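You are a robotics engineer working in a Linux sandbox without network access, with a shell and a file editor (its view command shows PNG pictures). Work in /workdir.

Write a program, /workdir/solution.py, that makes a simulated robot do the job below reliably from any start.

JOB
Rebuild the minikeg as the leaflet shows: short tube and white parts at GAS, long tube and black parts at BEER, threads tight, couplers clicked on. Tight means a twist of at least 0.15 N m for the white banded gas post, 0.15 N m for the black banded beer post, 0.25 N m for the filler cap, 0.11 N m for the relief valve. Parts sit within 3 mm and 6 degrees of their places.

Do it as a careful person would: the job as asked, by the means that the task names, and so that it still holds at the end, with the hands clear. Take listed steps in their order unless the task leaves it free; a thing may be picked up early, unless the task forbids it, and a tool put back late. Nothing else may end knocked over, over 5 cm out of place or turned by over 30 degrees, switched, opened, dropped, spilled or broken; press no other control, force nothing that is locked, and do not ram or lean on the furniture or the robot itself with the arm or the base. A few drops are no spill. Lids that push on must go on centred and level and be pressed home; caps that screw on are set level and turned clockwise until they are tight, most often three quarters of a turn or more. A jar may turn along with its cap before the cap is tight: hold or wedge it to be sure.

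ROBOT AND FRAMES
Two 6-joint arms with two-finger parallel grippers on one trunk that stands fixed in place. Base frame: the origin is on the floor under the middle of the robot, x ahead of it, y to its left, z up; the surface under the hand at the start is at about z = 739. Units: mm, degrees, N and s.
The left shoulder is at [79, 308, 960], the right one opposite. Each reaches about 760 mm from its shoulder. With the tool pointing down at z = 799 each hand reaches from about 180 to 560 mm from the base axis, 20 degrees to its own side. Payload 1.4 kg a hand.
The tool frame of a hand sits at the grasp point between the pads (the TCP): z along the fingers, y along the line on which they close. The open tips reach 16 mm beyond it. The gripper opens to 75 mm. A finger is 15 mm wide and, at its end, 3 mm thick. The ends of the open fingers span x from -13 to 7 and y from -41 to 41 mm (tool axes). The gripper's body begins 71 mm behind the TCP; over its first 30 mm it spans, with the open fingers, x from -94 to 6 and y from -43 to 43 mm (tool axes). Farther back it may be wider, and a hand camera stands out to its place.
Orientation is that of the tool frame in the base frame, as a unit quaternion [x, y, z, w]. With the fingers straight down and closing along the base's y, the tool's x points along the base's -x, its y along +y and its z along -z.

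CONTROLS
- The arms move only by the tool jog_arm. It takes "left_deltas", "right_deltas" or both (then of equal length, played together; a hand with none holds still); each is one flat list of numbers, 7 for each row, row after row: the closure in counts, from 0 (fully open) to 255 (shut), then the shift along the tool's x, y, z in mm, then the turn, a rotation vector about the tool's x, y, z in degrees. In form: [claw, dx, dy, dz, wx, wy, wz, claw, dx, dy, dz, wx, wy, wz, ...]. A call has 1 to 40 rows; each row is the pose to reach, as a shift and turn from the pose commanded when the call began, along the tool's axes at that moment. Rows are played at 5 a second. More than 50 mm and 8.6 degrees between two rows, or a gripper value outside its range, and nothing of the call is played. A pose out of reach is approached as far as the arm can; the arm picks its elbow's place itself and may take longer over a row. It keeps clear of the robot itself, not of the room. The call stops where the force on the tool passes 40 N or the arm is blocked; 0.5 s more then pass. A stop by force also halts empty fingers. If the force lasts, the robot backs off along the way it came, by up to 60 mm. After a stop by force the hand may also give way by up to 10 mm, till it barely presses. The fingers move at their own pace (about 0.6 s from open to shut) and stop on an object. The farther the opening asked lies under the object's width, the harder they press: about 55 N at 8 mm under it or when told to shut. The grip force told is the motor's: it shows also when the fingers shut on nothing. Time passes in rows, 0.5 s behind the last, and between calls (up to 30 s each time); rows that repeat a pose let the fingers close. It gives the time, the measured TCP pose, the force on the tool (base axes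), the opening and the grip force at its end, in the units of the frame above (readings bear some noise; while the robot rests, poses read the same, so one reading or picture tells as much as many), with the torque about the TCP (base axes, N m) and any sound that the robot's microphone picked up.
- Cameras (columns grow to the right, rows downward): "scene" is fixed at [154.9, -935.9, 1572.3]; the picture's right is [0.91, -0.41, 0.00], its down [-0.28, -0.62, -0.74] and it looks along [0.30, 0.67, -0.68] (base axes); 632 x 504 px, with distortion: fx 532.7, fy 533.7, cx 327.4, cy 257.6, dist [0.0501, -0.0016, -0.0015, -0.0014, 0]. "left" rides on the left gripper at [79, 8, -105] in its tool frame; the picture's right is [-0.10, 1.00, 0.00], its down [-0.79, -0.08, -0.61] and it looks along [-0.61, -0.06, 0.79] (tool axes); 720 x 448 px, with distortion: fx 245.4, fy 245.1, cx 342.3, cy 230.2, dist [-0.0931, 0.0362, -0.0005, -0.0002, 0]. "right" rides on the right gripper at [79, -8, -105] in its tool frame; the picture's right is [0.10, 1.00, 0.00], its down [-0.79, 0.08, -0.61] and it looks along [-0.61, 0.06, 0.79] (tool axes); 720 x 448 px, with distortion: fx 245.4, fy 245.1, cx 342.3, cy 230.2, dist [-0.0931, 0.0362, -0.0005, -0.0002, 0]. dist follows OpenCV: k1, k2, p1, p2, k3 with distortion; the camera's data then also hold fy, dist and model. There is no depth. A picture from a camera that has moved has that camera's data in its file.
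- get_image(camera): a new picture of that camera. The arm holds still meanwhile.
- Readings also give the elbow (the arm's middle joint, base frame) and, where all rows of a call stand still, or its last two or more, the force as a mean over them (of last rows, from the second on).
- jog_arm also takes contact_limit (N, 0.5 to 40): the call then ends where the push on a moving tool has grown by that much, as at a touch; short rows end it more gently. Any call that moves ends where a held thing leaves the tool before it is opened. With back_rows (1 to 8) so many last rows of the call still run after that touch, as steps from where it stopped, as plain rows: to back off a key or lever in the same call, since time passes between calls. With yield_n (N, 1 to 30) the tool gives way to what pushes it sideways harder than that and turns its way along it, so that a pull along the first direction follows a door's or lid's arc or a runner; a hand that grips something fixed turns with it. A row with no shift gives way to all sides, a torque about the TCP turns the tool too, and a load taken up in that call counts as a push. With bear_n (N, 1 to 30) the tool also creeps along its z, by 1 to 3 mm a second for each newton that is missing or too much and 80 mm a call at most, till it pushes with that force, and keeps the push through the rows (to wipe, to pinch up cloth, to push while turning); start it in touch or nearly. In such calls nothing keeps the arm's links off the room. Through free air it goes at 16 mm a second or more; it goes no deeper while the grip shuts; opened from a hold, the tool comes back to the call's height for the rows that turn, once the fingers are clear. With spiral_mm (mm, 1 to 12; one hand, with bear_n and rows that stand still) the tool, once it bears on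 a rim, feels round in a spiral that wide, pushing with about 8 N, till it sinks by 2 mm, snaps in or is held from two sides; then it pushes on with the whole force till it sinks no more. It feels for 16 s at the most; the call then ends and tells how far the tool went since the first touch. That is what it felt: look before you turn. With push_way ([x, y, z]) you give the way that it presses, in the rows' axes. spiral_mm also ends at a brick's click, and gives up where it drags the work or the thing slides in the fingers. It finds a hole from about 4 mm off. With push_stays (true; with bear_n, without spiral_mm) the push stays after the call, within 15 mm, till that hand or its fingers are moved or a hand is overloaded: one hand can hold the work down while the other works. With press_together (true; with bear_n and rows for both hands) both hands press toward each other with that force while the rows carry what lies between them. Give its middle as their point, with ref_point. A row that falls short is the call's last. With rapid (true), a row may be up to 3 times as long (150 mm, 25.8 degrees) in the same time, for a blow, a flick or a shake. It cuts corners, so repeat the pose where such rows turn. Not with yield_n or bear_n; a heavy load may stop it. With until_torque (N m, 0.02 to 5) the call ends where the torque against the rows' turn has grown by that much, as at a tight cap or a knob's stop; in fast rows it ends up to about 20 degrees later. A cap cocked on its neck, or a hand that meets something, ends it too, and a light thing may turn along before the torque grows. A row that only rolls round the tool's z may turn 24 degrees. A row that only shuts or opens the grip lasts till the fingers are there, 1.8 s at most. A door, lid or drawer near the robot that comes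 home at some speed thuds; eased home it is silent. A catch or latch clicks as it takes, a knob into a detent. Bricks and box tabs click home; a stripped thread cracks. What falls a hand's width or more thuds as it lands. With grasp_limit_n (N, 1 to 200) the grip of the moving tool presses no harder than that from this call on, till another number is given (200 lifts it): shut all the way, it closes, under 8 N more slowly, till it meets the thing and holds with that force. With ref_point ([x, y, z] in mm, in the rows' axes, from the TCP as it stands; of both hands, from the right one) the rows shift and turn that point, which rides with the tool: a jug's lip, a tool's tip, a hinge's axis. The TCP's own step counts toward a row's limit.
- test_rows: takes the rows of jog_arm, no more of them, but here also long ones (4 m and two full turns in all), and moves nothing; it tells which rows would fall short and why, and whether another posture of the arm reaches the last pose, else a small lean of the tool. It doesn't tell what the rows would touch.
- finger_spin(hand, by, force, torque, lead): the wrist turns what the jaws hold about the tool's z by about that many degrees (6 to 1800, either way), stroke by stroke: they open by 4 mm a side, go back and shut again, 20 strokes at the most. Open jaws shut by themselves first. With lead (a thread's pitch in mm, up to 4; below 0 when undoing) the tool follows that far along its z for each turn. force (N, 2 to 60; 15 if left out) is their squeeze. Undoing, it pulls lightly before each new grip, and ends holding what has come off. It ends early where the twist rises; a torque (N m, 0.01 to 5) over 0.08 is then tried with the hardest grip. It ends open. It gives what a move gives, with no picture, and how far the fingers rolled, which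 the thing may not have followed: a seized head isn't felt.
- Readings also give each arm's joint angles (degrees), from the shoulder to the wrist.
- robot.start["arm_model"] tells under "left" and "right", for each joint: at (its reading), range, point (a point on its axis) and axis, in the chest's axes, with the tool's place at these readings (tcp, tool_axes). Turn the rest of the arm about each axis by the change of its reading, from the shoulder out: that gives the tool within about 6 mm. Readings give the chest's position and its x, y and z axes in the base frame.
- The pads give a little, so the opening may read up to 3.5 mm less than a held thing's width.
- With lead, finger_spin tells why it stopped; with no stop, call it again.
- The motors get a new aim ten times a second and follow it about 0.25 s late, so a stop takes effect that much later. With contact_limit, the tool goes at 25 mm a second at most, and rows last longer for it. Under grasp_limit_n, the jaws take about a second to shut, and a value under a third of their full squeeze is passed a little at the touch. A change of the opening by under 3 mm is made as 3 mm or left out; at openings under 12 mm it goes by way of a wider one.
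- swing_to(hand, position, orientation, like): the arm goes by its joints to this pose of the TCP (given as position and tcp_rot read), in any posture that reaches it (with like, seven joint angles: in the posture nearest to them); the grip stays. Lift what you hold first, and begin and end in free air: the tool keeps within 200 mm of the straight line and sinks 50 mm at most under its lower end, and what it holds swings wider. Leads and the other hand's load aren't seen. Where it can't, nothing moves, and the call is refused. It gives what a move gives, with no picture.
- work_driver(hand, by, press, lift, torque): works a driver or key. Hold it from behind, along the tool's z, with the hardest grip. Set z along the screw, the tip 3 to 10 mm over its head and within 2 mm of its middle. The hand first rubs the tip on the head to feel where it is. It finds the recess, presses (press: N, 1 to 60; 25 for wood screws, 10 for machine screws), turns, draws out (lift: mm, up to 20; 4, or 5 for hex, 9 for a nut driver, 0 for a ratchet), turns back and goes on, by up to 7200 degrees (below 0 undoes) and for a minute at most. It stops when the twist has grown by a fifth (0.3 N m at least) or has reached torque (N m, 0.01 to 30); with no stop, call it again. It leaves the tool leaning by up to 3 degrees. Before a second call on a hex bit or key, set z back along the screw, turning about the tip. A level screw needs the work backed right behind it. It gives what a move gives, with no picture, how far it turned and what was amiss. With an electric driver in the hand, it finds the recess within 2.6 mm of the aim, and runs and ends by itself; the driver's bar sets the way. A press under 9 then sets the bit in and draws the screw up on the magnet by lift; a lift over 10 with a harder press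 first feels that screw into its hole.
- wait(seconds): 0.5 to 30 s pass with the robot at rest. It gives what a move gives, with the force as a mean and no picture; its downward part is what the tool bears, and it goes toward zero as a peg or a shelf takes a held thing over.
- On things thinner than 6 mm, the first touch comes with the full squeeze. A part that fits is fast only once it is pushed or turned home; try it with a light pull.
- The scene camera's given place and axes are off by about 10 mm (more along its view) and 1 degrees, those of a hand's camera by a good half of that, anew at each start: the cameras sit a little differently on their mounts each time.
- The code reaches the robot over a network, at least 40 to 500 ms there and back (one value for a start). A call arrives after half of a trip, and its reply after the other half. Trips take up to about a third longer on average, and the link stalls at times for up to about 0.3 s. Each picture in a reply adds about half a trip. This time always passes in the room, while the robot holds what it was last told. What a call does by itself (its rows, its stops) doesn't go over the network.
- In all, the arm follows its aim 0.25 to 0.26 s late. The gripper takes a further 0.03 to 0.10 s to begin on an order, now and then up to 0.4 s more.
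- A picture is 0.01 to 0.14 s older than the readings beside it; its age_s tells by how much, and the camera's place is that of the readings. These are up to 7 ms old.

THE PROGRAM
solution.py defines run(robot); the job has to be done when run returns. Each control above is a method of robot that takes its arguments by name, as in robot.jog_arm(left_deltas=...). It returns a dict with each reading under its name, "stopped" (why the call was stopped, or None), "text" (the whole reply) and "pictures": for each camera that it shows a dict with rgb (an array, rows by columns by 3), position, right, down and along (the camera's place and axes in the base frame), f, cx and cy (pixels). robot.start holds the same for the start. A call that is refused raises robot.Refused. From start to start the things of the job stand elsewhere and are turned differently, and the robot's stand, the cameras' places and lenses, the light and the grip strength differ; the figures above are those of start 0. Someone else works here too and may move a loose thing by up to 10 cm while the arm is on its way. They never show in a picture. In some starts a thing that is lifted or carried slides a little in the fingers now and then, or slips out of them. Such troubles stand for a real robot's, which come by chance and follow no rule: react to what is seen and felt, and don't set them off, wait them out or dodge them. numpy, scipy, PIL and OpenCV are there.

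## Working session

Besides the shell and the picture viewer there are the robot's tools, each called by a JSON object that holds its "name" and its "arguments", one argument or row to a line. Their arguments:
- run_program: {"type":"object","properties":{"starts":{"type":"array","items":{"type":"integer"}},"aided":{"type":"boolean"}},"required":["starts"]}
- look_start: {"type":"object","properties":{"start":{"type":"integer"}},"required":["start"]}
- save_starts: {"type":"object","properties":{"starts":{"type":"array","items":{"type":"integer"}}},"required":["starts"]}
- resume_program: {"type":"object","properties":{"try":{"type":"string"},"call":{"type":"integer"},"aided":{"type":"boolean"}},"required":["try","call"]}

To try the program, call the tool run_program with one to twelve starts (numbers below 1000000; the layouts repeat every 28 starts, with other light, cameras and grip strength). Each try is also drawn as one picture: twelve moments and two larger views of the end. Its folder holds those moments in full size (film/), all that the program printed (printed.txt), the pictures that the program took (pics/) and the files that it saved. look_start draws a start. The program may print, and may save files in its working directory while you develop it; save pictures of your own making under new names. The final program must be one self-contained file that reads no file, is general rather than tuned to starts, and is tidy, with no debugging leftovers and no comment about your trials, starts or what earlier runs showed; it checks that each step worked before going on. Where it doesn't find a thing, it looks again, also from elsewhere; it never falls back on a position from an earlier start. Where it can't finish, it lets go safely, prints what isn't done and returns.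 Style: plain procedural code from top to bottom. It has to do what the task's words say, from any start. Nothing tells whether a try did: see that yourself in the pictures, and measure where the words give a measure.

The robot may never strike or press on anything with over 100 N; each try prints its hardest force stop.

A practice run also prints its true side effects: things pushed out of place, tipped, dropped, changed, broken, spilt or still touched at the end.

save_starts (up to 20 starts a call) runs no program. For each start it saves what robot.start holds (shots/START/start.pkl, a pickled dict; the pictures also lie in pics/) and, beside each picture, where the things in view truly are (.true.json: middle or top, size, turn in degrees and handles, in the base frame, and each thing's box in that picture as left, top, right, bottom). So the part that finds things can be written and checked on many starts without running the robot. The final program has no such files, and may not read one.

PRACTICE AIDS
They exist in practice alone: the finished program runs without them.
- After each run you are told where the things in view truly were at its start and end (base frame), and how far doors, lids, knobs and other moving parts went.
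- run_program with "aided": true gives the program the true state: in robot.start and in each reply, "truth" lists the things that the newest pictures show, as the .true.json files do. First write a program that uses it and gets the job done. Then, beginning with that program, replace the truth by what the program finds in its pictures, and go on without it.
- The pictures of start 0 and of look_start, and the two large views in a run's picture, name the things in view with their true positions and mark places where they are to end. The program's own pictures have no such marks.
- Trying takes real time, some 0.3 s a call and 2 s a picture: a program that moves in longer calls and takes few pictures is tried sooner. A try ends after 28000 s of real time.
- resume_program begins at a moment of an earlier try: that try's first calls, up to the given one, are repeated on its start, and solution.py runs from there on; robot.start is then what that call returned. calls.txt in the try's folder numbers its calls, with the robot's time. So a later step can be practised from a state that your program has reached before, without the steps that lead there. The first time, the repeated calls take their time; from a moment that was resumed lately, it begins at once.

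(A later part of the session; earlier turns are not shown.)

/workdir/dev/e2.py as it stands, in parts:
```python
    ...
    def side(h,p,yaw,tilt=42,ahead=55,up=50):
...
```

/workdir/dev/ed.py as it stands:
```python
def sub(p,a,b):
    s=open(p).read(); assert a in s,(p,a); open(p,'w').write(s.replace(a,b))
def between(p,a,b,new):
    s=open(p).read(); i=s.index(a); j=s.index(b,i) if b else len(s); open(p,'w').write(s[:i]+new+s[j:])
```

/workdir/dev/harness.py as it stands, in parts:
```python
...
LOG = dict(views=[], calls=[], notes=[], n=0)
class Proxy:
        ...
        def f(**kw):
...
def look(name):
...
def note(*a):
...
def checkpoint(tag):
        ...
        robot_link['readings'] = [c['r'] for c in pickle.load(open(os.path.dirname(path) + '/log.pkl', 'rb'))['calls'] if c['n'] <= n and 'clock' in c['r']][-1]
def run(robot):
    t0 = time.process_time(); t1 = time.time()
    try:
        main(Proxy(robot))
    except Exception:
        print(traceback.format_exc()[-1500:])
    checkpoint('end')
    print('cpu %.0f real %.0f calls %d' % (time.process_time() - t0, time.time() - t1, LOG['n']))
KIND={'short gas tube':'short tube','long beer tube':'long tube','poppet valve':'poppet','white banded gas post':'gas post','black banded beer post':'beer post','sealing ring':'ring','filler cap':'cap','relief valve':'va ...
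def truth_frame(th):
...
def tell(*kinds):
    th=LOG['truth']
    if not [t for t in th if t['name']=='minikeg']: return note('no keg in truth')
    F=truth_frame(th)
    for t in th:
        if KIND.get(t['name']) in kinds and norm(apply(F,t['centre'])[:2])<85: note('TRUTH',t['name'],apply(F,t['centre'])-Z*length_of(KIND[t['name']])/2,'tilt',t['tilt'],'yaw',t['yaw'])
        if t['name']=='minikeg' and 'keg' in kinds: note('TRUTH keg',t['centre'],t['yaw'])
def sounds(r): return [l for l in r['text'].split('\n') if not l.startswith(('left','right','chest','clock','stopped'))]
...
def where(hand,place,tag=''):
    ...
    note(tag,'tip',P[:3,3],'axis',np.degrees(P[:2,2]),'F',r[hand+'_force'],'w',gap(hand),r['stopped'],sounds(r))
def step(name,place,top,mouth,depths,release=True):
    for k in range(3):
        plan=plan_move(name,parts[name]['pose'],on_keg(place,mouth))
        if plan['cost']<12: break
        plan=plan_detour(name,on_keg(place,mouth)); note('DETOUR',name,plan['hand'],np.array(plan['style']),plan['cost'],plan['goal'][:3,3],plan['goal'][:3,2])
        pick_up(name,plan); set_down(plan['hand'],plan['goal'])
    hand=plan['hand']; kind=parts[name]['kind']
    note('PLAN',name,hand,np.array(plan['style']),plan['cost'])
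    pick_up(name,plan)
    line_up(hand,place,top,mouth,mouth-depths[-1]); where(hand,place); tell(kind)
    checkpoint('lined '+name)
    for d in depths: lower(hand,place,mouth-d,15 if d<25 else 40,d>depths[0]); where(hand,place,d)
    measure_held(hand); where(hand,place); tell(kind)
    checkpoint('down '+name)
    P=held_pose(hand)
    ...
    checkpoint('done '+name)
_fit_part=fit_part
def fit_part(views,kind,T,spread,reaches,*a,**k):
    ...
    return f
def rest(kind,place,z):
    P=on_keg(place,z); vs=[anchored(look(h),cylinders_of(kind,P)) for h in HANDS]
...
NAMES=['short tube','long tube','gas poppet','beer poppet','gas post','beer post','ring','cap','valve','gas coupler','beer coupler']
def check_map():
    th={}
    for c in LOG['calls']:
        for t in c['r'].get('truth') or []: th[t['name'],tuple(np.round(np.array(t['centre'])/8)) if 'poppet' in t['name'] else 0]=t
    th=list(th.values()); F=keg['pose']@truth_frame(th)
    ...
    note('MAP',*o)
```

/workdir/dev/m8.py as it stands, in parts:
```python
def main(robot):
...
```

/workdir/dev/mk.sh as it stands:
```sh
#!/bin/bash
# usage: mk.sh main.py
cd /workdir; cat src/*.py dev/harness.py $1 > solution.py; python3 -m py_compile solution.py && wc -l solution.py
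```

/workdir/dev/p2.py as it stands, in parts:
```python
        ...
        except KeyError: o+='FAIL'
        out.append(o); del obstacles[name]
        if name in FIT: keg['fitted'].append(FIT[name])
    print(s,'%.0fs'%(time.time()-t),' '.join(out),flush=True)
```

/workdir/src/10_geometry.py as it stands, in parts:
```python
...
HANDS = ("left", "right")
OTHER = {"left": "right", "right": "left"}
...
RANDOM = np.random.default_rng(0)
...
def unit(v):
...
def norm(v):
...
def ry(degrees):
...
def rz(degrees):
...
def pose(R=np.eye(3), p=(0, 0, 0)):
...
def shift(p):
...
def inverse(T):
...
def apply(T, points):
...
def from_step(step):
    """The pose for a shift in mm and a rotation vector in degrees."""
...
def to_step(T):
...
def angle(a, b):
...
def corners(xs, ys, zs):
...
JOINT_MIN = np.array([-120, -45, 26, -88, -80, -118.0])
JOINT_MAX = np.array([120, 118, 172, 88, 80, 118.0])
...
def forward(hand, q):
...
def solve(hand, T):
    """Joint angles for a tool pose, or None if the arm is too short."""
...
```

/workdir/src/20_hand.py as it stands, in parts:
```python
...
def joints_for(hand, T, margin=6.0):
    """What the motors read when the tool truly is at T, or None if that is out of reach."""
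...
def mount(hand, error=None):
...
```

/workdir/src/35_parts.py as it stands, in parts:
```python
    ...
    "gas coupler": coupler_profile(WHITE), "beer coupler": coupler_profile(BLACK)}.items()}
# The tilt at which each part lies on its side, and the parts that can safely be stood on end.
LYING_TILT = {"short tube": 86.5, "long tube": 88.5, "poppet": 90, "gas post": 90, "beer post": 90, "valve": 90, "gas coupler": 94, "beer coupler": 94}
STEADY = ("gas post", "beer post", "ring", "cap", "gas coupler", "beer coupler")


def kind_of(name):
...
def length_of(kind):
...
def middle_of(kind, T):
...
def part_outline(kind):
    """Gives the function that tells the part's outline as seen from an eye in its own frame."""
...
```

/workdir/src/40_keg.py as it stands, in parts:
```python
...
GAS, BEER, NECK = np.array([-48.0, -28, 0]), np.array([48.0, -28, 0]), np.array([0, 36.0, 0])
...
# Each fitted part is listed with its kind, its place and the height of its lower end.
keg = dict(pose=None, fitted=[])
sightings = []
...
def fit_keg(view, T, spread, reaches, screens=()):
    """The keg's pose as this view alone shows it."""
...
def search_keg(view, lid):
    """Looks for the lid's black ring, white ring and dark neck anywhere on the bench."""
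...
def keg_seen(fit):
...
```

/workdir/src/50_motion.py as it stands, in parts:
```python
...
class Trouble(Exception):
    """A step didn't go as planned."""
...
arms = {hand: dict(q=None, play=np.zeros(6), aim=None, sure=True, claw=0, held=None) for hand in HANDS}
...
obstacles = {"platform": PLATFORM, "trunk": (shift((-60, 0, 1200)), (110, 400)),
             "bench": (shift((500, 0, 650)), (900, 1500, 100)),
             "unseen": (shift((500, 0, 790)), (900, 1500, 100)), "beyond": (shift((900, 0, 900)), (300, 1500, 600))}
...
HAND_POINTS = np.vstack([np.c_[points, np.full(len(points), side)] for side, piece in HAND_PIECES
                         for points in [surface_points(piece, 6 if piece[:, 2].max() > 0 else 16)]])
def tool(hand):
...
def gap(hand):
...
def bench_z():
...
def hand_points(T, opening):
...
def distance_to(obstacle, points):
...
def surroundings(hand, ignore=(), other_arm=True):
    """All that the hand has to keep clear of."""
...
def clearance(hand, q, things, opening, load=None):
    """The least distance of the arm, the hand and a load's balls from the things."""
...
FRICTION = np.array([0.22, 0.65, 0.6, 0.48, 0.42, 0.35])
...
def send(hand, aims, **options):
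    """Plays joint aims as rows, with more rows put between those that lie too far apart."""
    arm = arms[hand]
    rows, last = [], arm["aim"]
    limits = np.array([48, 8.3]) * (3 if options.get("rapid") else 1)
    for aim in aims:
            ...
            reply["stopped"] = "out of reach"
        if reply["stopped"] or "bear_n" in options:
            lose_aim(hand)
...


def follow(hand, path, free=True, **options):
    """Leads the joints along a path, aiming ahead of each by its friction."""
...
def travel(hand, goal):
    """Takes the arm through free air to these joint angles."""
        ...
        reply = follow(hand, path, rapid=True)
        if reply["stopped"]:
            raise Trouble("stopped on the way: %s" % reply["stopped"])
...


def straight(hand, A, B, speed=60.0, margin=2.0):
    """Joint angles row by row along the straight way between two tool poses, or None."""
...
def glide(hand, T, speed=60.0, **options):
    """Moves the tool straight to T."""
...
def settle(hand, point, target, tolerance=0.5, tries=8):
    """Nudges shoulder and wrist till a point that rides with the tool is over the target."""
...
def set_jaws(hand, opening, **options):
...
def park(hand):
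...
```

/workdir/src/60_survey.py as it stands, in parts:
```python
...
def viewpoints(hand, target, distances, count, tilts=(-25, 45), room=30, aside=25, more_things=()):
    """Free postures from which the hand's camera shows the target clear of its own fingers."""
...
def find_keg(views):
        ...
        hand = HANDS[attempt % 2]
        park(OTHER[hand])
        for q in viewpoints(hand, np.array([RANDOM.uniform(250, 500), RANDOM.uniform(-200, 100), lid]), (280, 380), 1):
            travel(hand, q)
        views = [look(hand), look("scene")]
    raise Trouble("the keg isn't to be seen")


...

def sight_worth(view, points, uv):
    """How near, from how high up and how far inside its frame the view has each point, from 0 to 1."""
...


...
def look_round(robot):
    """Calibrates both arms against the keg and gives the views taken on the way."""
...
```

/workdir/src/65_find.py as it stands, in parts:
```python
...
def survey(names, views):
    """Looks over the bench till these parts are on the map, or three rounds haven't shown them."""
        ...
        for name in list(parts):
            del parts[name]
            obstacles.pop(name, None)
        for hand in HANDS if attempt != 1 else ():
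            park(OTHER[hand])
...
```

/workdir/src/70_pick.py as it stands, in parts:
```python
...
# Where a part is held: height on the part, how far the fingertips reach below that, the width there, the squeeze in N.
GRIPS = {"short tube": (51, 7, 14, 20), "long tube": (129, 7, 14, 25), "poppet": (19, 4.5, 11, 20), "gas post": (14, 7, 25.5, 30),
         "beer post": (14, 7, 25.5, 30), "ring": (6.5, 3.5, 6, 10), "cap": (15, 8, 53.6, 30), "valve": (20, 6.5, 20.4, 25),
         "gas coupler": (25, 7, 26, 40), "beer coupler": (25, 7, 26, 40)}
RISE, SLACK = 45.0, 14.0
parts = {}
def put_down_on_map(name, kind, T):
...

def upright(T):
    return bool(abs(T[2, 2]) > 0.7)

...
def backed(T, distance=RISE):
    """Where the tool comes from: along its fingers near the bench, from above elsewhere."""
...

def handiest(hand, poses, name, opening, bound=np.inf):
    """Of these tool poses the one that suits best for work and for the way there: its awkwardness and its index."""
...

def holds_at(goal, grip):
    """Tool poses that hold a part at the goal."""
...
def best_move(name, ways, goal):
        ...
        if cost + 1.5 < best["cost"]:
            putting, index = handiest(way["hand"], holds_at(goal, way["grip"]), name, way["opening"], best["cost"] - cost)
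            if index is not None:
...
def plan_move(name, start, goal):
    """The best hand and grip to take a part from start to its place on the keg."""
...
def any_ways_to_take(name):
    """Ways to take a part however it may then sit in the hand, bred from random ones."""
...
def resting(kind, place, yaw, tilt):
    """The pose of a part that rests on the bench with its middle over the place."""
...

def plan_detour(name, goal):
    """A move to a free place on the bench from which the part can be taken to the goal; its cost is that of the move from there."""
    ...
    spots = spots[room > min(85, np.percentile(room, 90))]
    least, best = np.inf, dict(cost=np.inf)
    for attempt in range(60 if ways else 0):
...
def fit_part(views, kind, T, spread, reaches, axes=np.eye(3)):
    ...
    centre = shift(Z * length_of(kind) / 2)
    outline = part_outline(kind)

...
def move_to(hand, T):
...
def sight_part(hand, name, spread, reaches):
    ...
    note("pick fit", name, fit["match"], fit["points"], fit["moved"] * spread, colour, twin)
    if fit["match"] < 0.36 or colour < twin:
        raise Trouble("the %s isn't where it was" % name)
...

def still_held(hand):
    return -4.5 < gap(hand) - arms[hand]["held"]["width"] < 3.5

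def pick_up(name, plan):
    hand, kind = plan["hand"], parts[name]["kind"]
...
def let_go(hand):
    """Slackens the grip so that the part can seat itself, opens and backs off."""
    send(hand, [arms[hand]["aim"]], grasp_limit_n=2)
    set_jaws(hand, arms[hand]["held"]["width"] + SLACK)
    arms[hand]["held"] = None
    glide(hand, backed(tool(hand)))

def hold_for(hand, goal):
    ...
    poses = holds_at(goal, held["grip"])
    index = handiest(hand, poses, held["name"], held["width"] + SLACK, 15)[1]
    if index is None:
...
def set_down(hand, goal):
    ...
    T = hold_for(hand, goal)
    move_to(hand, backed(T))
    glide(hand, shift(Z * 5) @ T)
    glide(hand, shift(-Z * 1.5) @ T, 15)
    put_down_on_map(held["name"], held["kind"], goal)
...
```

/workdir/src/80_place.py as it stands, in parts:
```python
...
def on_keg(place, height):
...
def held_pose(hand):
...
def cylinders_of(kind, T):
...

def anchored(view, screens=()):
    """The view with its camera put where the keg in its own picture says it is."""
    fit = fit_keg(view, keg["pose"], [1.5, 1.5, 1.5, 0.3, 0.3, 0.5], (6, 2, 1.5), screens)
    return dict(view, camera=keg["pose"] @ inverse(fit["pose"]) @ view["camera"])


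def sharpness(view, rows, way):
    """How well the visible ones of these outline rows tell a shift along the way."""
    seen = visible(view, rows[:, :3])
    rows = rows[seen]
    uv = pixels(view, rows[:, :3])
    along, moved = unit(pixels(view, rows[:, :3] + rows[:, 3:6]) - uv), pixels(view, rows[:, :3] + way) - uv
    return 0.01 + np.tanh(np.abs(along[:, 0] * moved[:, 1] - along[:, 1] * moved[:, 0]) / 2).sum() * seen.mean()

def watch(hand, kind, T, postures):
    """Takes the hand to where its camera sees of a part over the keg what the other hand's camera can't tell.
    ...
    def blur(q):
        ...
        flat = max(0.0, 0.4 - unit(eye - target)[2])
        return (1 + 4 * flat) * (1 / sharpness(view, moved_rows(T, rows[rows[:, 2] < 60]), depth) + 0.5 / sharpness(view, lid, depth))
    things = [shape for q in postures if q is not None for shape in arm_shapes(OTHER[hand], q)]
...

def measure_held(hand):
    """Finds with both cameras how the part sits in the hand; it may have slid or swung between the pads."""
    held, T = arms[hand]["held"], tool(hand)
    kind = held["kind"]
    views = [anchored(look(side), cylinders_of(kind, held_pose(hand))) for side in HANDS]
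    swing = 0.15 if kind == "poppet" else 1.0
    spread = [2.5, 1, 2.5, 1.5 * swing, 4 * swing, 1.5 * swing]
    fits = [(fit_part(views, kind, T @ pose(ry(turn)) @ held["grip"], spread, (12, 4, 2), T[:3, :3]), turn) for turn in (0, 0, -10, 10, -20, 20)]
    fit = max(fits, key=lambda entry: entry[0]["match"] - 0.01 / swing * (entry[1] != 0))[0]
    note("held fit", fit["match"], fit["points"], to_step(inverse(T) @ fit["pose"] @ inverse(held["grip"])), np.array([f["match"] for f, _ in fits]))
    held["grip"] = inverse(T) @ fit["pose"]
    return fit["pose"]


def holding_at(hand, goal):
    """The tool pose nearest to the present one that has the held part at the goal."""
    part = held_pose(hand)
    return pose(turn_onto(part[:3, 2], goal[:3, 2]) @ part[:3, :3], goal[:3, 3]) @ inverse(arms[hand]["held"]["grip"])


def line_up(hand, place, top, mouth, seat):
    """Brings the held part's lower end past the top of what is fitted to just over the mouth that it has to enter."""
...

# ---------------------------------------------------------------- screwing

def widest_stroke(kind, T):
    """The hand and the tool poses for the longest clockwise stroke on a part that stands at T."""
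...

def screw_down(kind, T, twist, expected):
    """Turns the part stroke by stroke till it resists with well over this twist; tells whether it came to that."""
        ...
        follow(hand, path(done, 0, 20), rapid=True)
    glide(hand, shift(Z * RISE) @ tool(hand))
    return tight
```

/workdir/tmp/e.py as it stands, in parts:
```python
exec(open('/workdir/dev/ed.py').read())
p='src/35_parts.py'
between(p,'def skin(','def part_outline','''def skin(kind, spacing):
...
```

```bash
cd /workdir && cp -r src tmp/src_bak1 && python3 - <<'E'
import sys; sys.path.insert(0,'dev')
from ed import *
sub('src/35_parts.py','''# The tilt at which each part lies on its side, and the parts that can safely be stood on end.''','''# The tilt at which each part lies on its side.''')
sub('src/35_parts.py','''STEADY = ("gas post", "beer post", "ring", "cap", "gas coupler", "beer coupler")
''','''# Heights of a part's lower end over the lid: where it meets the top of what is fitted, where it meets the mouth that it enters,
# where it is safe to let go, how far it is led down, where it comes to rest, and where it sits when it is fast.
HEIGHTS = {kind: dict(zip(("top", "mouth", "safe", "led", "rest", "seat"), row)) for kind, row in {
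    "short tube": (15, 15, 11, -24, -35, -35), "long tube": (15, 15, 11, -101, -113, -113), "poppet": (17, 17, 14, 9.5, 10.5, 10.5),
    "gas post": (38, 15, 17, 8, 4.5, 0), "beer post": (38, 15, 17, 8, 4.5, 0), "ring": (23, 23, 22, 18, 0, 0), "cap": (23, 23, 20, 12, 14, 8.5),
    "valve": (36.5, 36.5, 34, 29.5, 31, 28), "gas coupler": (41, 41, 38, 25, 27, 26), "beer coupler": (41, 41, 38, 25, 27, 26)}.items()}
''')
sub('src/50_motion.py','''if reply["stopped"] or "bear_n" in options:''','''if reply["stopped"]:''')
p='src/70_pick.py'
between(p,'GRIPS = {','RISE, SLACK','''GRIPS = {"short tube": (51, 7, 14, 35), "long tube": (129, 7, 14, 40), "poppet": (19, 4.5, 11, 25), "gas post": (14, 9, 25.5, 55),
         "beer post": (14, 9, 25.5, 55), "ring": (6.5, 3.5, 6, 12), "cap": (15, 8, 53.6, 55), "valve": (20, 8, 20.4, 45),
         "gas coupler": (25, 9, 26, 55), "beer coupler": (25, 9, 26, 55)}
''')
sub(p,'''def upright(T):''','''def take_off_map(name):
    parts.pop(name, None)
    obstacles.pop(name, None)


def upright(T):''')
between(p,'def handiest','def holds_at','''def handiest(hand, poses, name, opening, bound=np.inf, goal=None):
    """Of these tool poses the one that suits best for work and for the way there: its awkwardness and its index."""
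    heights, reachable, best = HEIGHTS[kind_of(name)], [], (bound, None)
    fitting = goal is not None and goal[2, 3] > keg["pose"][2, 3]
    lifts = (heights["led"] - heights["mouth"] + 3, heights["top"] - heights["mouth"] + 30) if fitting else ()
    for index, T in enumerate(poses):
        if joints_for(hand, T) is None:
            continue
        postures = [joints_for(hand, place) for place in [T, backed(T, RISE / 2), backed(T)] + [shift(Z * lift) @ T for lift in lifts]]
        over_bench = hand_points(T, opening)[HAND_POINTS[:, 2] < -30, 2].min() - bench_z()
        if over_bench > 6 and all(q is not None for q in postures):
            slack = np.minimum(np.min(postures, 0) - JOINT_MIN, JOINT_MAX - np.max(postures, 0))
            reachable.append((15 / over_bench + (8 / slack).sum() + 4 * abs(T[2, 1]), index, postures))
    things = surroundings(hand, ("bench", name), False) if reachable else []
    for strain, index, postures in sorted(reachable):
        if strain + 0.3 < best[0]:
            room = min(clearance(hand, q, things, opening) for q in postures)
            cost = strain + (12 / room if room > 2 else 12 - 3 * room)
            if room > -10 and cost < best[0]:
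                best = (cost, index)
    return best


''')
sub(p,'name, way["opening"], best["cost"] - cost)','name, way["opening"], best["cost"] - cost, goal)')
sub(p,'held["width"] + SLACK, 15)[1]','held["width"] + SLACK, 20, goal)[1]')
between(p,'def plan_detour','    least, best = np.inf','''def free_spots(name):
    """Places on the bench where there is room to put the part."""
    spots = corners(range(240, 520, 10), range(-420, 420, 10), [bench_z() + 10])
    room = np.min([distance_to(thing, spots) for thing in surroundings("left", ("bench", name), False)], axis=0)
    return spots[room > min(85, np.percentile(room, 90))]


def plan_detour(name, goal):
    """A move to a free place on the bench from which the part can be taken to the goal; its cost is that of the move from there."""
    kind, ways, spots = parts[name]["kind"], any_ways_to_take(name), free_spots(name)
''')
between(p,'    if fit["match"] < 0.36 or colour < twin','def still_held','''    if fit["match"] < 0.36 or colour < twin - 150:
        take_off_map(name)
        raise Trouble("the %s isn't where it was" % name)
    middle = middle_of(kind, fit["pose"])
    sight, lift = unit(middle - view["camera"][:3, 3]), middle[2] - middle_of(kind, parts[name]["pose"])[2]
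    put_down_on_map(name, kind, shift(-sight * lift * sight[2] / (sight[2] ** 2 + 0.15)) @ fit["pose"])


''')
sub(p,'''    del obstacles[name]
    glide(hand, backed(held["tool"]), 50)
    if not still_held(hand):
        raise Trouble("the %s slipped out" % name)
''','''    take_off_map(name)
    glide(hand, backed(held["tool"]), 50)
    check_held(hand)
''')
sub(p,'''def pick_up(''','''def check_held(hand):
    if not still_held(hand):
        raise Trouble("the %s slipped out" % arms[hand]["held"]["name"])


def pick_up(''')
sub(p,'''    send(hand, [arms[hand]["aim"]], grasp_limit_n=2)
''','''    arm = arms[hand]
    send(hand, [arm["q"] + np.clip(arm["aim"] - arm["q"], -FRICTION, FRICTION)], grasp_limit_n=2)
''')
sub(p,'''    set_jaws(hand, arms[hand]["held"]["width"] + SLACK)
    arms[hand]["held"] = None
''','''    set_jaws(hand, arm["held"]["width"] + SLACK)
    arm["held"] = None
''')
sub(p,'''    move_to(hand, backed(T))
    glide(hand, shift(Z * 5) @ T)''','''    move_to(hand, backed(T))
    check_held(hand)
    glide(hand, shift(Z * 5) @ T)''')
open(p,'a').write('''

def put_away(hand):
    """Lays or stands the held part on a free place of the bench."""
    held = arms[hand]["held"]
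    spots = RANDOM.permutation(free_spots(held["name"]))[:60]
    for tilt, spot in itertools.product((LYING_TILT.get(held["kind"], 0), 0, 45), spots):
        goal = resting(held["kind"], spot, RANDOM.uniform(0, 360), tilt)
        if handiest(hand, holds_at(goal, held["grip"]), held["name"], held["width"] + SLACK, 8)[1] is not None:
            return set_down(hand, goal)
    raise Trouble("no place to put the %s" % held["name"])


def fetch(name, goal):
    """Takes the part in a grip that suits the goal, laying it elsewhere first if need be; gives the hand."""
    for _ in range(4):
        plan = plan_move(name, parts[name]["pose"], goal)
        detour = plan_detour(name, goal) if plan["cost"] > 12 else plan
        note("PLAN", name, *[(way.get("hand"), np.round(way.get("style", 0)), round(way["cost"], 1)) for way in (plan, detour)])
        if detour["cost"] < plan["cost"] - 3:
            pick_up(name, detour)
            set_down(detour["hand"], detour["goal"])
        elif plan["cost"] < np.inf:
            pick_up(name, plan)
            return plan["hand"]
    take_off_map(name)
    raise Trouble("no way to take the %s" % name)
''')
p='src/65_find.py'
sub(p,'''            del parts[name]
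            obstacles.pop(name, None)
''','''            take_off_map(name)
''')
p='src/80_place.py'
between(p,'def anchored','def sharpness','''def anchored(view, screens=()):
    """The view with its camera put where the keg in its own picture says it is, if the keg shows well."""
    fit = fit_keg(view, keg["pose"], [1.5, 1.5, 1.5, 0.3, 0.3, 0.5], (6, 2, 1.5), screens)
    if fit["match"] < 0.6:
        fit = max(fit, fit_keg(view, keg["pose"], [3, 3, 3, 0.5, 0.5, 1], (16, 6, 2, 1.5), screens), key=lambda fit: fit["match"])
    note("  anchor", view["name"], fit["match"], fit["points"], to_step(inverse(keg["pose"]) @ fit["pose"]))
    if fit["match"] < 0.5 or fit["points"] < 50:
        return dict(view, anchored=False)
    return dict(view, anchored=True, camera=keg["pose"] @ inverse(fit["pose"]) @ view["camera"])


''')
between(p,'def watch','    outline = part_outline(kind)','''def watch(hand, kind, T, depth, postures=()):
    """Takes the hand to where its camera best tells the place of a part over the keg along the direction depth.

    It stays clear of the postures that the other arm is going to take.
    """
    target = apply(T, Z * 8) if T[2, 3] > keg["pose"][2, 3] - 5 else apply(T, Z * length_of(kind))
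''')
sub(p,'rows[rows[:, 2] < 60]','rows[rows[:, 2] < 50 + target[2] - T[2, 3]]')
between(p,'def measure_held','def holding_at','''def measure_held(hand):
    """Finds with both cameras how the part sits in the hand, where it may have slid or swung; tells whether it was made out."""
    check_held(hand)
    held, T = arms[hand]["held"], tool(hand)
    kind = held["kind"]
    views = [anchored(look(side), cylinders_of(kind, held_pose(hand))) for side in HANDS]
    swing = 0.15 if kind == "poppet" else 1.0
    spread = [2.5, 1, 2.5, 1.5 * swing, 4 * swing, 1.5 * swing]
    fits = [(fit_part(views, kind, T @ pose(ry(turn)) @ held["grip"], spread, (12, 4, 2), T[:3, :3]), turn) for turn in (0, 0, -10, 10, -20, 20)]
    fit = max(fits, key=lambda entry: entry[0]["match"] - 0.01 / swing * (entry[1] != 0))[0]
    note("held fit", fit["match"], fit["points"], to_step(inverse(T) @ fit["pose"] @ inverse(held["grip"])), np.array([f["match"] for f, _ in fits]))
    seen = fit["match"] > 0.36 and any(view["anchored"] for view in views)
    if seen:
        held["grip"] = inverse(T) @ fit["pose"]
    versus(kind, fit["pose"])
    return seen


''')
between(p,'def line_up','\n# ---------------------------------------------------------------- screwing','''def line_up(hand, place):
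    """Brings the held part's lower end to just over the mouth that it has to enter; tells whether the cameras confirm that."""
    held = arms[hand]["held"]
    top, mouth, led = [HEIGHTS[held["kind"]][key] for key in ("top", "mouth", "led")]
    T = hold_for(hand, on_keg(place, mouth))
    park(OTHER[hand])
    move_to(hand, shift(Z * (top - mouth + 30)) @ T)
    check_held(hand)
    glide(hand, shift(Z * (top - mouth + 14)) @ T)
    depth = unit(((tool(hand) @ mount(hand))[:3, 3] - held_pose(hand)[:3, 3]) * [1, 1, 0.4])
    set_jaws(OTHER[hand], 75)
    watch(OTHER[hand], held["kind"], held_pose(hand), depth, [joints_for(hand, shift(Z * (led - mouth + up)) @ T, 0) for up in (0, RISE)])
    if not measure_held(hand):
        return False
    if top > mouth:
        glide(hand, holding_at(hand, on_keg(place, top + 4)), 30)
    goal = on_keg(place, mouth + 3)
    glide(hand, holding_at(hand, goal), 30)
    settle(hand, held["grip"][:3, 3], goal[:3, 3], 0.8)
    if not measure_held(hand):
        return False
    return settle(hand, held["grip"][:3, 3], goal[:3, 3], 0.4) < 2


def lower(hand, place, height, speed=15.0, square=True):
    """Leads the held part down to this height, setting it upright on the way if asked to."""
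    goal = on_keg(place, height)
    glide(hand, holding_at(hand, goal) if square else shift(goal[:3, 3] - held_pose(hand)[:3, 3]) @ tool(hand), speed, free=False)
    where(hand, place, "lower %d" % height)


def feel_round(hand, place, height):
    """Leads the held part round in a spiral while it bears lightly on the rim."""
    T = holding_at(hand, on_keg(place, height))
    path = [joints_for(hand, shift(rz(1440 * share) @ X * 3 * np.sin(np.pi * share ** 3) ** 0.5) @ T, 0) for share in np.linspace(0, 0.999, 48)]
    follow(hand, [q for q in path if q is not None] or [arms[hand]["q"]], free=False)
    where(hand, place, "felt")


def entered(hand, place):
    seen, end = measure_held(hand), apply(inverse(on_keg(place, 0)), held_pose(hand)[:3, 3])
    return seen and end[2] < HEIGHTS[arms[hand]["held"]["kind"]]["safe"] and norm(end[:2]) < 3.5


def insert(hand, place):
    """Sets the held part into its place and lets go once the cameras show it to have entered."""
    kind = arms[hand]["held"]["kind"]
    heights = HEIGHTS[kind]
    entry = max(heights["led"], heights["mouth"] - 8)
    for _ in range(4):
        if line_up(hand, place):
            lower(hand, place, entry, square=False)
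            inside = entered(hand, place)
            if not inside:
                feel_round(hand, place, entry)
                inside = entered(hand, place)
            if inside:
                lower(hand, place, heights["led"], 30)
                return let_go(hand)
        glide(hand, shift(Z * (on_keg(place, heights["top"] + 20) - held_pose(hand))[2, 3]) @ tool(hand), 30)
    keg["doubted"] = True
    raise Trouble("the %s doesn't go into its place" % kind)


def inspect(kind, place, heights):
    """The pose of a part that sits on the keg at about one of these heights, or None if no look shows it there."""
    for attempt in range(4):
        views = [anchored(look(hand), cylinders_of(kind, on_keg(place, heights[0]))) for hand in HANDS]
        views = [view for view in views if view["anchored"]]
        fits = [fit_part(views, kind, on_keg(place, height), [0.7, 0.7, 2, 2, 2, 2], (8, 4, 2)) for height in heights * 2 if views]
        note("inspect", kind, *["%.2f/%d/%.1f" % (f["match"], f["points"], f["pose"][2, 3] - keg["pose"][2, 3]) for f in fits])
        fits = [fit for fit in fits if fit["match"] > 0.38 and fit["points"] > 30]
        if fits:
            versus(kind, max(fits, key=lambda fit: fit["match"])["pose"])
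            return max(fits, key=lambda fit: fit["match"])["pose"]
        park(HANDS[attempt % 2])
        watch(OTHER[HANDS[attempt % 2]], kind, on_keg(place, heights[0]), Z)
    return None

''')
sub(p,'# ---------------------------------------------------------------- screwing','# ---------------------------------------------------------------- making fast')
sub(p,'''def screw_down(''','''def reach_for(hand, T, width):
    park(OTHER[hand])
    set_jaws(hand, width + SLACK)
    move_to(hand, shift(Z * RISE) @ T)
    glide(hand, T)


def screw_down(''')
sub(p,'''    park(OTHER[hand])
    set_jaws(hand, width + SLACK)
    move_to(hand, shift(Z * RISE) @ stroke[0])
    glide(hand, stroke[0])
''','''    reach_for(hand, stroke[0], width)
''')
sub(p,'''    glide(hand, shift(Z * RISE) @ tool(hand))
    return tight
''','''    glide(hand, shift(Z * RISE) @ tool(hand))
    return tight


def press_home(kind, T, by_spout):
    """Grips the coupler by its body or its spout and presses ever harder till it snaps on; tells whether it did."""
    hand, stroke = widest_stroke(kind, T)
    place = shift(Z * 24 * by_spout) @ stroke[len(stroke) // 2]
    reach_for(hand, place, GRIPS[kind][2])
    settle(hand, np.zeros(3), place[:3, 3], 0.8, 4)
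    set_jaws(hand, 0, grasp_limit_n=200)
    start, aim = tool(hand), forward(hand, arms[hand]["aim"])
    aims, snapped = [arms[hand]["aim"]], False
    for depth in range(8, 140, 8):
        aims.append(solve(hand, shift(-Z * depth) @ aim))
        reply = send(hand, aims[-1:] * 2)
        snapped = "snap" in str(reply.get("heard"))
        note("  press", depth, tool(hand)[:3, 3] - start[:3, 3], reply[hand + "_force"], sounds(reply))
        if snapped or reply["stopped"] or reply[hand + "_force"][2] > 33 or norm((tool(hand) - start)[:3, 3]) > 12:
            break
    if not reply["stopped"]:
        send(hand, aims[::-1] + aims[:1])
    set_jaws(hand, GRIPS[kind][2] + SLACK)
    glide(hand, shift(Z * RISE) @ tool(hand))
    return snapped
''')
sub('src/40_keg.py','keg = dict(pose=None, fitted=[])','keg = dict(pose=None, fitted=[], doubted=False)')
sub('src/60_survey.py','''def sight_worth(''','''def relocate_keg():
    """Finds the keg anew, in case it has been moved."""
    obstacles["unseen"] = (shift((500, 0, bench_z() + 45)), (900, 1500, 100))
    guess, steps = keg["pose"], []
    for hand in HANDS * 4:
        park(OTHER[hand])
        set_jaws(hand, 75)
        for q in viewpoints(hand, guess[:3, 3], (250, 330), 2, (-25, 20)):
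            travel(hand, q)
            view = look(hand)
            fit = max(fit_keg(view, guess, [15, 15, 4, 1, 1, 8], (20, 8, 3, 2)), search_keg(view, guess[2, 3]), key=lambda fit: fit["match"])
            if keg_seen(fit):
                guess = fit["pose"]
                steps.append(to_step(inverse(keg["pose"]) @ guess))
        if len(steps) >= 4:
            note("RELOCATE", np.median(steps, axis=0))
            keg.update(pose=keg["pose"] @ from_step(np.median(steps, axis=0) * [1, 1, 0, 0, 0, 1]), doubted=False)
            break
    del obstacles["unseen"]


def sight_worth(''')
open('src/90_job.py','w').write('''

# ---------------------------------------------------------------- the job

# The parts in the leaflet's order, each with its place on the lid.
PLACES = {"short tube": GAS, "long tube": BEER, "gas poppet": GAS, "beer poppet": BEER, "gas post": GAS, "beer post": BEER,
          "ring": NECK, "cap": NECK, "valve": NECK, "gas coupler": GAS, "beer coupler": BEER}
# For each thread, the twist asked for in N m and the turn in degrees by which it is usually tight.
THREADS = {"gas post": (0.15, 1700), "beer post": (0.15, 1700), "cap": (0.15, 1200), "valve": (0.11, 1200)}


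def clear_hands():
    """Gets both hands empty and out of the way."""
    for hand in HANDS:
        if arms[hand]["held"] and gap(hand) < 2.5:
            arms[hand]["held"] = None
    for hand in sorted(HANDS, key=lambda hand: arms[hand]["held"] is not None):
        if not arms[hand]["held"]:
            send(hand, [arms[hand]["q"]])
            set_jaws(hand, gap(hand) + SLACK)
        if clearance(hand, arms[hand]["q"], surroundings(hand), gap(hand)) < 20 and straight(hand, tool(hand), backed(tool(hand))):
            glide(hand, backed(tool(hand)))
        if arms[hand]["held"]:
            put_away(hand)
        park(hand)


def set_in_place(name, remaining):
    """Brings a loose part from wherever it is to its place on the keg."""
    kind, place = kind_of(name), PLACES[name]
    heights = HEIGHTS[kind]
    if keg["doubted"]:
        relocate_keg()
    if name not in parts:
        survey(remaining, [])
    if name not in parts:
        raise Trouble("the %s isn't to be seen" % name)
    insert(fetch(name, on_keg(place, heights["mouth"])), place)
    T = inspect(kind, place, [heights["rest"], heights["mouth"]])
    if T is None:
        raise Trouble("the %s hasn't stayed in its place" % name)
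    if T[2, 3] > on_keg(place, heights["mouth"] - 2.5)[2, 3]:
        put_down_on_map(name, kind, T)
        raise Trouble("the %s sits too high" % name)


def make_fast(name, attempt):
    """Screws or clicks on a part that rests in its place."""
    kind, place = kind_of(name), PLACES[name]
    rest, seat = HEIGHTS[kind]["rest"], HEIGHTS[kind]["seat"]
    if kind in THREADS and not screw_down(kind, on_keg(place, rest), *THREADS[kind]):
        raise Trouble("the %s doesn't get tight" % name)
    if "coupler" in kind and not press_home(kind, on_keg(place, rest), attempt % 2):
        raise Trouble("the %s doesn't click" % name)
    if rest > seat:
        inspect(kind, place, [seat, rest])


def with_retries(count, action):
    for attempt in range(count):
        try:
            if attempt:
                clear_hands()
            return action(attempt)
        except Trouble as trouble:
            note("TROUBLE", trouble)
            print("Setback:", trouble)
            if attempt == count - 1:
                raise


def rebuild(remaining):
    while remaining:
        name = remaining[0]
        with_retries(6, lambda attempt: set_in_place(name, remaining))
        checkpoint("in " + name)
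        with_retries(3, lambda attempt: make_fast(name, attempt))
        keg["fitted"].append((kind_of(name), PLACES[name], HEIGHTS[kind_of(name)]["seat"]))
        remaining.pop(0)
        checkpoint(name)


def run(robot):
    remaining = list(PLACES)
    try:
        survey(remaining, look_round(robot))
        checkpoint("survey")
        check_map()
        rebuild(remaining)
    except Trouble as trouble:
        print("Giving up:", trouble)
    try:
        clear_hands()
    except Trouble as trouble:
        print("The hands aren't parked:", trouble)
    print("Not done: " + ", ".join(remaining) if remaining else "The keg is rebuilt.")
''')
p='dev/harness.py'
sub(p,'def run(robot):\n','job=run\ndef run(robot):\n')
between(p,'def step(','_fit_part=','')
between(p,'def rest(','NAMES=','''def versus(kind,P):
    th=LOG.get('truth')
    if not th or not [t for t in th if t['name']=='minikeg']: return
    F=truth_frame(th); P=inverse(keg['pose'])@P; m=middle_of(kind,P)
    ts=[t for t in th if KIND.get(t['name'])==kind]
    if ts:
        t=min(ts,key=lambda t:norm(apply(F,t['centre'])-m)); note('  versus',kind,'end',P[:3,3],'tilt %.0f/%d'%(angle(P[:3,2],Z),t['tilt']),'err',m-apply(F,t['centre']))
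''')
sub(p,"    th=LOG['truth']\n    if not [t","    th=LOG.get('truth')\n    if not th: return\n    if not [t")
sub(p,"def check_map():\n","def check_map():\n    if 'truth' not in LOG: return\n")
open('dev/m9.py','w').write('def main(robot): job(robot)\n')
E
dev/mk.sh dev/m9.py; export OMP_NUM_THREADS=1; timeout 500 python3 dev/p2.py "[0,2,3,5,7,9]"
```

```text
2125 solution.py
0 112s l-48/9 l30/6 r15/5 l30/6 l-62/10 Dl120[60]r-42/6 Dr-1[60]Dr-0[60]Dr2[53]r2.1961421060773234/13 r0/4 r-42/9 r-55/9 Dr-90[60]r-48/6
2 147s r40/7 l58/8 r0/4 Dl-62[10]r-42/6 Dl-74[16]r-42/7 Dr20[60]Dr-1[49]Dr4[52]r3.9059152673586883/13 r30/5 Dl97[37]r-42/7 Dr90[34]r-48/6 Dr-114[39]r-48/7
3 163s l30/6 l30/5 l30/6 l0/4 l-48/10 r-55/8 Dr2[57]Dr-1[54]Dr-1[60]r-1.4223802908735905/13 r0/3 Dl-107[18]r-42/8 r-55/7 r-48/6
```

```bash
cd /workdir && python3 - <<'E'
import sys; sys.path.insert(0,'dev')
from ed import *
sub('src/70_pick.py','(heights["led"] - heights["mouth"] + 3, ','(min(0, heights["led"] - heights["mouth"] + 5), ')
E
dev/mk.sh dev/m9.py
```

```text
2125 solution.py
```

{"name": "run_program", "arguments": {
  "starts": [3,5,8],
  "aided": true
}}

```text
start 3: the program ran to its end; ended at 1460 s after 784 calls; force stops 0; side effects: none; picture: runs/033_start3/film.png
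truly, at the start (base frame, mm): minikeg middle [359.0, -60.0, 809.0], turned 154.0 degrees; short gas tube middle [537.0, 289.0, 759.0], turned -104.0 degrees; poppet valve middle [303.0, 336.0, 747.0], turned 35.0 degrees; long beer tube middle [458.0, 343.0, 804.0], turned -97.0 degrees; poppet valve middle [531.0, 254.0, 747.0], turned 120.0 degrees; sealing ring middle [426.0, -247.0, 737.0], turned -101.0 degrees; white banded gas post middle [194.0, 382.0, 746.0], turned -90.0 degrees; gas coupler middle [566.0, -103.0, 747.0], turned 143.0 degrees; black banded beer post middle [292.0, 174.0, 746.0], turned -83.0 degrees; beer coupler middle [579.0, -247.0, 747.0], turned -107.0 degrees; filler cap middle [409.0, -374.0, 747.0], turned 117.0 degrees; relief valve middle [234.0, 245.0, 744.0], turned 179.0 degrees; parts block middle [369.0, 237.0, 742.0], turned -90.0 degrees; tube rack middle [454.0, 312.0, 751.0], turned -97.0 degrees
truly, at the end (base frame, mm): minikeg middle [360.0, -60.0, 809.0], turned 153.0 degrees; sealing ring middle [343.0, -93.0, 867.0], turned -109.0 degrees; white banded gas post middle [415.0, -57.0, 884.0], turned -26.0 degrees; gas coupler middle [415.0, -57.0, 918.0], turned 72.0 degrees; black banded beer post middle [330.0, -13.0, 884.0], turned -96.0 degrees; beer coupler middle [330.0, -13.0, 918.0], turned 163.0 degrees; filler cap middle [343.0, -92.0, 885.0], turned 89.0 degrees; relief valve middle [343.0, -92.0, 906.0], turned 103.0 degrees; tube rack middle [454.0, 312.0, 751.0], turned -97.0 degrees; parts block middle [369.0, 237.0, 742.0], turned -90.0 degrees
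Setback: the beer post isn't where it was
Setback: no free way for the right arm
The keg is rebuilt.
cpu 266 real 2239 calls 784

start 5: the program ran to its end; ended at 1357 s after 792 calls; force stops 0; side effects: none; picture: runs/033_start5/film.png
truly, at the start (base frame, mm): minikeg middle [380.0, 2.0, 823.0], turned 90.0 degrees; short gas tube middle [454.0, 134.0, 773.0], turned 111.0 degrees; poppet valve middle [263.0, 358.0, 761.0], turned -27.0 degrees; long beer tube middle [476.0, 338.0, 818.0], turned -81.0 degrees; poppet valve middle [503.0, 182.0, 761.0], turned -93.0 degrees; sealing ring middle [398.0, -270.0, 751.0], turned 54.0 degrees; white banded gas post middle [558.0, 210.0, 760.0], turned -2.0 degrees; gas coupler middle [445.0, -184.0, 761.0], turned -5.0 degrees; black banded beer post middle [294.0, 132.0, 760.0], turned 149.0 degrees; beer coupler middle [593.0, -337.0, 761.0], turned 33.0 degrees; filler cap middle [571.0, -37.0, 761.0], turned -42.0 degrees; relief valve middle [580.0, 38.0, 758.0], turned -159.0 degrees; parts block middle [392.0, 265.0, 756.0], turned -85.0 degrees; tube rack middle [482.0, 307.0, 765.0], turned -81.0 degrees
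truly, at the end (base frame, mm): minikeg middle [381.0, 2.0, 823.0], turned 89.0 degrees; poppet valve middle [375.0, -38.0, 883.0], turned -122.0 degrees; sealing ring middle [345.0, 3.0, 881.0], turned 19.0 degrees; white banded gas post middle [408.0, -47.0, 898.0], turned -59.0 degrees; gas coupler middle [445.0, -184.0, 761.0], turned -5.0 degrees; black banded beer post middle [410.0, 49.0, 898.0], turned -15.0 degrees; beer coupler middle [593.0, -337.0, 761.0], turned 33.0 degrees; filler cap middle [345.0, 3.0, 899.0], turned -58.0 degrees; relief valve middle [345.0, 3.0, 924.0], turned 116.0 degrees; parts block middle [392.0, 265.0, 756.0], turned -85.0 degrees; tube rack middle [482.0, 307.0, 765.0], turned -81.0 degrees
Setback: the poppet doesn't go into its place
Setback: no free way for the left arm
Setback: stopped on the way: out of reach
Setback: stopped on the way: out of reach
Giving up: stopped on the way: out of reach
The hands aren't parked: stopped on the way: out of reach
Not done: valve, gas coupler, beer coupler
cpu 201 real 2080 calls 792

start 8: the program ran to its end; ended at 991 s after 516 calls; force stops 0; side effects: none; picture: runs/033_start8/film.png
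truly, at the start (base frame, mm): minikeg middle [388.0, -68.0, 814.0], turned -90.0 degrees; short gas tube middle [504.0, 126.0, 764.0], turned -141.0 degrees; poppet valve middle [411.0, 168.0, 752.0], turned -67.0 degrees; long beer tube middle [468.0, 285.0, 809.0], turned -85.0 degrees; poppet valve middle [463.0, 63.0, 752.0], turned 142.0 degrees; sealing ring middle [222.0, -229.0, 742.0], turned 130.0 degrees; white banded gas post middle [200.0, 62.0, 751.0], turned -29.0 degrees; gas coupler middle [478.0, -232.0, 752.0], turned -24.0 degrees; black banded beer post middle [320.0, 346.0, 751.0], turned 81.0 degrees; beer coupler middle [331.0, -453.0, 752.0], turned -55.0 degrees; filler cap middle [327.0, -301.0, 752.0], turned -42.0 degrees; relief valve middle [518.0, 62.0, 748.0], turned 154.0 degrees; parts block middle [365.0, 223.0, 747.0], turned -95.0 degrees; tube rack middle [471.0, 253.0, 756.0], turned -85.0 degrees; leaflet middle [622.0, -394.0, 871.0], turned -96.0 degrees
truly, at the end (base frame, mm): minikeg middle [388.0, -68.0, 814.0], turned -90.0 degrees; poppet valve middle [360.0, -117.0, 891.0], turned 165.0 degrees; poppet valve middle [361.0, -20.0, 891.0], turned 129.0 degrees; sealing ring middle [222.0, -229.0, 742.0], turned 130.0 degrees; white banded gas post middle [414.0, -390.0, 750.0], turned -162.0 degrees; gas coupler middle [478.0, -232.0, 752.0], turned -24.0 degrees; black banded beer post middle [320.0, 346.0, 751.0], turned 81.0 degrees; beer coupler middle [331.0, -453.0, 752.0], turned -55.0 degrees; filler cap middle [327.0, -301.0, 752.0], turned -42.0 degrees; relief valve middle [518.0, 62.0, 748.0], turned 154.0 degrees; parts block middle [365.0, 223.0, 747.0], turned -95.0 degrees; tube rack middle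 [471.0, 253.0, 756.0], turned -85.0 degrees; leaflet middle [622.0, -394.0, 871.0], turned -96.0 degrees
Setback: no free way for the right arm
Setback: the gas post isn't where it was
Setback: the gas post isn't where it was
Setback: the gas post isn't where it was
Setback: the gas post isn't where it was
Setback: the gas post isn't where it was
Setback: the gas post isn't where it was
Giving up: the gas post isn't where it was
Not done: gas post, beer post, ring, cap, valve, gas coupler, beer coupler
cpu 285 real 1209 calls 516
```

```bash
cd /workdir && cat > dev/n.sh <<'E'
#!/bin/bash
# n.sh run from to [exclude-regex]
awk -v a=$2 -v b=$3 '$1>=a && $1<=b' /workdir/runs/$1/notes.txt | grep -Ev "${4:-ZZZZ}" | sed -E 's/\["(left|right) joints allow[^]]*\]"\]?//; s/ +/ /g; s/\[ /[/g; s/ None//; s/ \[\]//; s/array//g; s/np.float64//g; s/^ ?([0-9]+) [0-9.]+/\1/' | cut -c1-${W:-130}
E
chmod +x dev/n.sh; dev/n.sh 033_start8 0 999 | grep -E "PLAN|TROUBLE|pick fit|survey|MAP" | head -40; echo; dev/n.sh 033_start5 0 999 | grep -E "PLAN|TROUBLE|inspect|survey|MAP|RELOC"
```

```text
64 survey 29 []
64 CHECKPOINT survey
64 MAP ring 3 cap 2 beer co 5 valve 3 gas cou 1 gas pos 2 beer po 2 short t 2 gas pop 2 beer po 3 long tu 7
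64 PLAN short tube ('left', ([15, 0]), (4.6)) ('left', ([15, 0]), (4.6))
68 pick fit short tube 0.56 135 [3.69 3.43 -2.68 -0.07 -0.26 0. ] 455.83 455.83
71 pick fit short tube 0.62 137 [0.88 -1.14 -1.23 0.37 -0.34 0.04] 429.45 429.45
96 PLAN long tube ('left', ([40, 0]), (6.2)) ('left', ([40, 0]), (6.2))
100 pick fit long tube 0.64 207 [2.6 -0.88 -1.27 0.05 0.2 -0. ] 356.40 356.40
103 pick fit long tube 0.60 211 [0.28 0.1 -0.55 0. 0.13 0. ] 281.21 281.21
132 PLAN gas poppet ('left', ([15, 0]), (4.7)) ('left', ([15, 0]), (4.7))
136 pick fit gas poppet 0.67 123 [0.48 -1.98 -1.37 0.37 -0.95 -0. ] 80.55 80.55
139 pick fit gas poppet 0.65 117 [0.3 -0.38 -0.26 -0.19 0.07 -0.04] 59.30 59.30
169 PLAN beer poppet ('left', ([30, 0]), (6.1)) ('left', ([30, 0]), (6.1))
173 pick fit beer poppet 0.62 122 [3.34 -0.43 -2.01 0.13 -0.15 0. ] 166.90 166.90
176 pick fit beer poppet 0.66 120 [2.36 -0.32 0.36 -0.15 -0.11 -0.01] 155.50 155.50
182 TROUBLE no free way for the right arm
191 PLAN beer poppet ('right', ([30, 0]), (5.7)) ('right', ([30, 0]), (5.7))
194 pick fit beer poppet 0.52 122 [-3.72 -0.42 -2.77 0.54 0.27 0. ] 160.49 160.49
197 pick fit beer poppet 0.59 123 [-0.19 1.94 -0.72 0.23 -0.19 -0.05] 169.23 169.23
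267 PLAN gas post (None, np.int64(0), inf) ('right', ([76., 6., 0., 1., -0., -1.]), (6.2))
271 pick fit gas post 0.54 194 [0.68 -0.27 -3.81 -0.47 -0.86 -0.68] 1214.81 751.57
274 pick fit gas post 0.50 82 [-0.06 0.63 0.01 -0.09 -0.16 0.67] 401.79 198.05
284 PLAN gas post ('right', ([-48, 0]), (6.2)) ('right', ([-48, 0]), (6.2))
287 pick fit gas post 0.64 251 [-7.53 -5.65 -2.14 -0.1 -0.03 -0.24] 760.48 881.41
290 pick fit gas post 0.66 249 [1.98 -0.5 -0.11 -0.08 -0.03 0.1 ] 531.00 783.42
290 TROUBLE the gas post isn't where it was
328 survey 16 []
328 PLAN gas post ('right', ([-48, 0]), (6.4)) ('right', ([-48, 0]), (6.4))
331 pick fit gas post 0.63 250 [1.9 -4.28 -2.11 -0.22 -0.07 -0.58] 870.61 932.48
334 pick fit gas post 0.65 248 [2.01 0.37 0.11 -0.03 -0.01 0.84] 552.17 875.60
334 TROUBLE the gas post isn't where it was
372 survey 16 []
372 PLAN gas post ('right', ([-55, 0]), (6.4)) ('right', ([-55, 0]), (6.4))
375 pick fit gas post 0.69 253 [1.43 -2.89 -1.21 -0.32 -0.12 -1.96] 842.36 810.24
378 pick fit gas post 0.61 254 [1.04 0.51 -0.66 -0.19 -0.06 0.51] 757.96 936.45
378 TROUBLE the gas post isn't where it was
416 survey 16 []
416 PLAN gas post ('right', ([-55, 0]), (6.4)) ('right', ([-55, 0]), (6.4))
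419 pick fit gas post 0.68 253 [1.02 -3.71 -1.57 -0.31 -0.11 -1.87] 883.88 846.27
422 pick fit gas post 0.65 250 [0.87 0.05 -0.66 -0.26 -0.08 0.43] 643.55 842.15

62 survey 28 []
62 CHECKPOINT survey
62 MAP cap 2 ring 1 beer co 2 valve 2 gas cou 2 beer po 1 gas pos 2 short t 1 long tu 3 gas pop 3 beer po 2
62 PLAN short tube ('left', ([30, 0]), (5.7)) ('left', ([30, 0]), (5.7))
94 inspect short tube 0.76/127/-36.2 0.25/220/16.3 0.76/127/-36.2 0.26/220/16.3
94 PLAN long tube ('left', ([30, 0]), (5.5)) ('left', ([30, 0]), (5.5))
131 inspect long tube 0.75/128/-114.2 0.29/246/14.3 0.75/128/-114.2 0.30/246/14.1
131 PLAN gas poppet ('left', ([30, 0]), (5.8)) ('left', ([30, 0]), (5.8))
245 TROUBLE the poppet doesn't go into its place
267 RELOCATE [-0.05 -0.65 -0.43 0. 0.09 0.02]
267 PLAN gas poppet ('right', ([0, 0]), (4.9)) ('right', ([0, 0]), (4.9))
302 inspect poppet 0.47/165/8.0 0.41/233/12.5 0.46/165/8.1 0.42/236/12.7
302 PLAN beer poppet ('left', ([15, 0]), (4.9)) ('left', ([15, 0]), (4.9))
338 inspect poppet 0.67/200/9.5 0.43/250/18.6 0.66/200/9.5 0.44/253/17.0
338 PLAN gas post (None, np.int64(0), inf) ('left', ([97., -3., -0., 1., 0., 1.]), (5.9))
356 PLAN gas post ('right', ([-48, 0]), (5.9)) ('right', ([-48, 0]), (5.9))
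392 inspect gas post 0.63/472/4.3 0.47/458/12.2 0.63/472/4.3 0.48/458/12.1
440 inspect gas post 0.66/227/-1.9 0.65/237/-1.4 0.66/227/-1.9 0.65/243/-1.4
440 PLAN beer post ('left', ([-62, -12]), (9.6)) ('left', ([-62, -12]), (9.6))
474 inspect beer post 0.44/504/3.8 0.42/503/14.6 0.47/504/3.4 0.41/504/17.2
590 inspect beer post 0.58/249/-0.4 0.58/248/-0.2 0.58/249/-0.5 0.58/248/-0.2
590 PLAN ring ('right', ([0, 0]), (7.4)) ('right', ([0, 0]), (7.4))
626 inspect ring 0.72/211/0.3 0.39/342/17.9 0.72/211/0.3 0.40/341/18.0
626 PLAN cap ('right', ([30, 0]), (5.7)) ('right', ([30, 0]), (5.7))
661 inspect cap 0.64/423/13.6 0.36/422/18.1 0.64/423/13.6 0.36/422/18.1
744 inspect cap 0.69/234/8.9 0.68/233/9.2 0.69/234/8.9 0.68/234/9.0
744 PLAN valve ('left', ([-48, 0]), (6.8)) ('left', ([-48, 0]), (6.8))
780 inspect valve 0.61/301/31.0 0.52/311/34.9 0.62/302/31.0 0.52/312/34.7
780 TROUBLE no free way for the left arm
784 TROUBLE stopped on the way: out of reach
788 TROUBLE stopped on the way: out of reach
```

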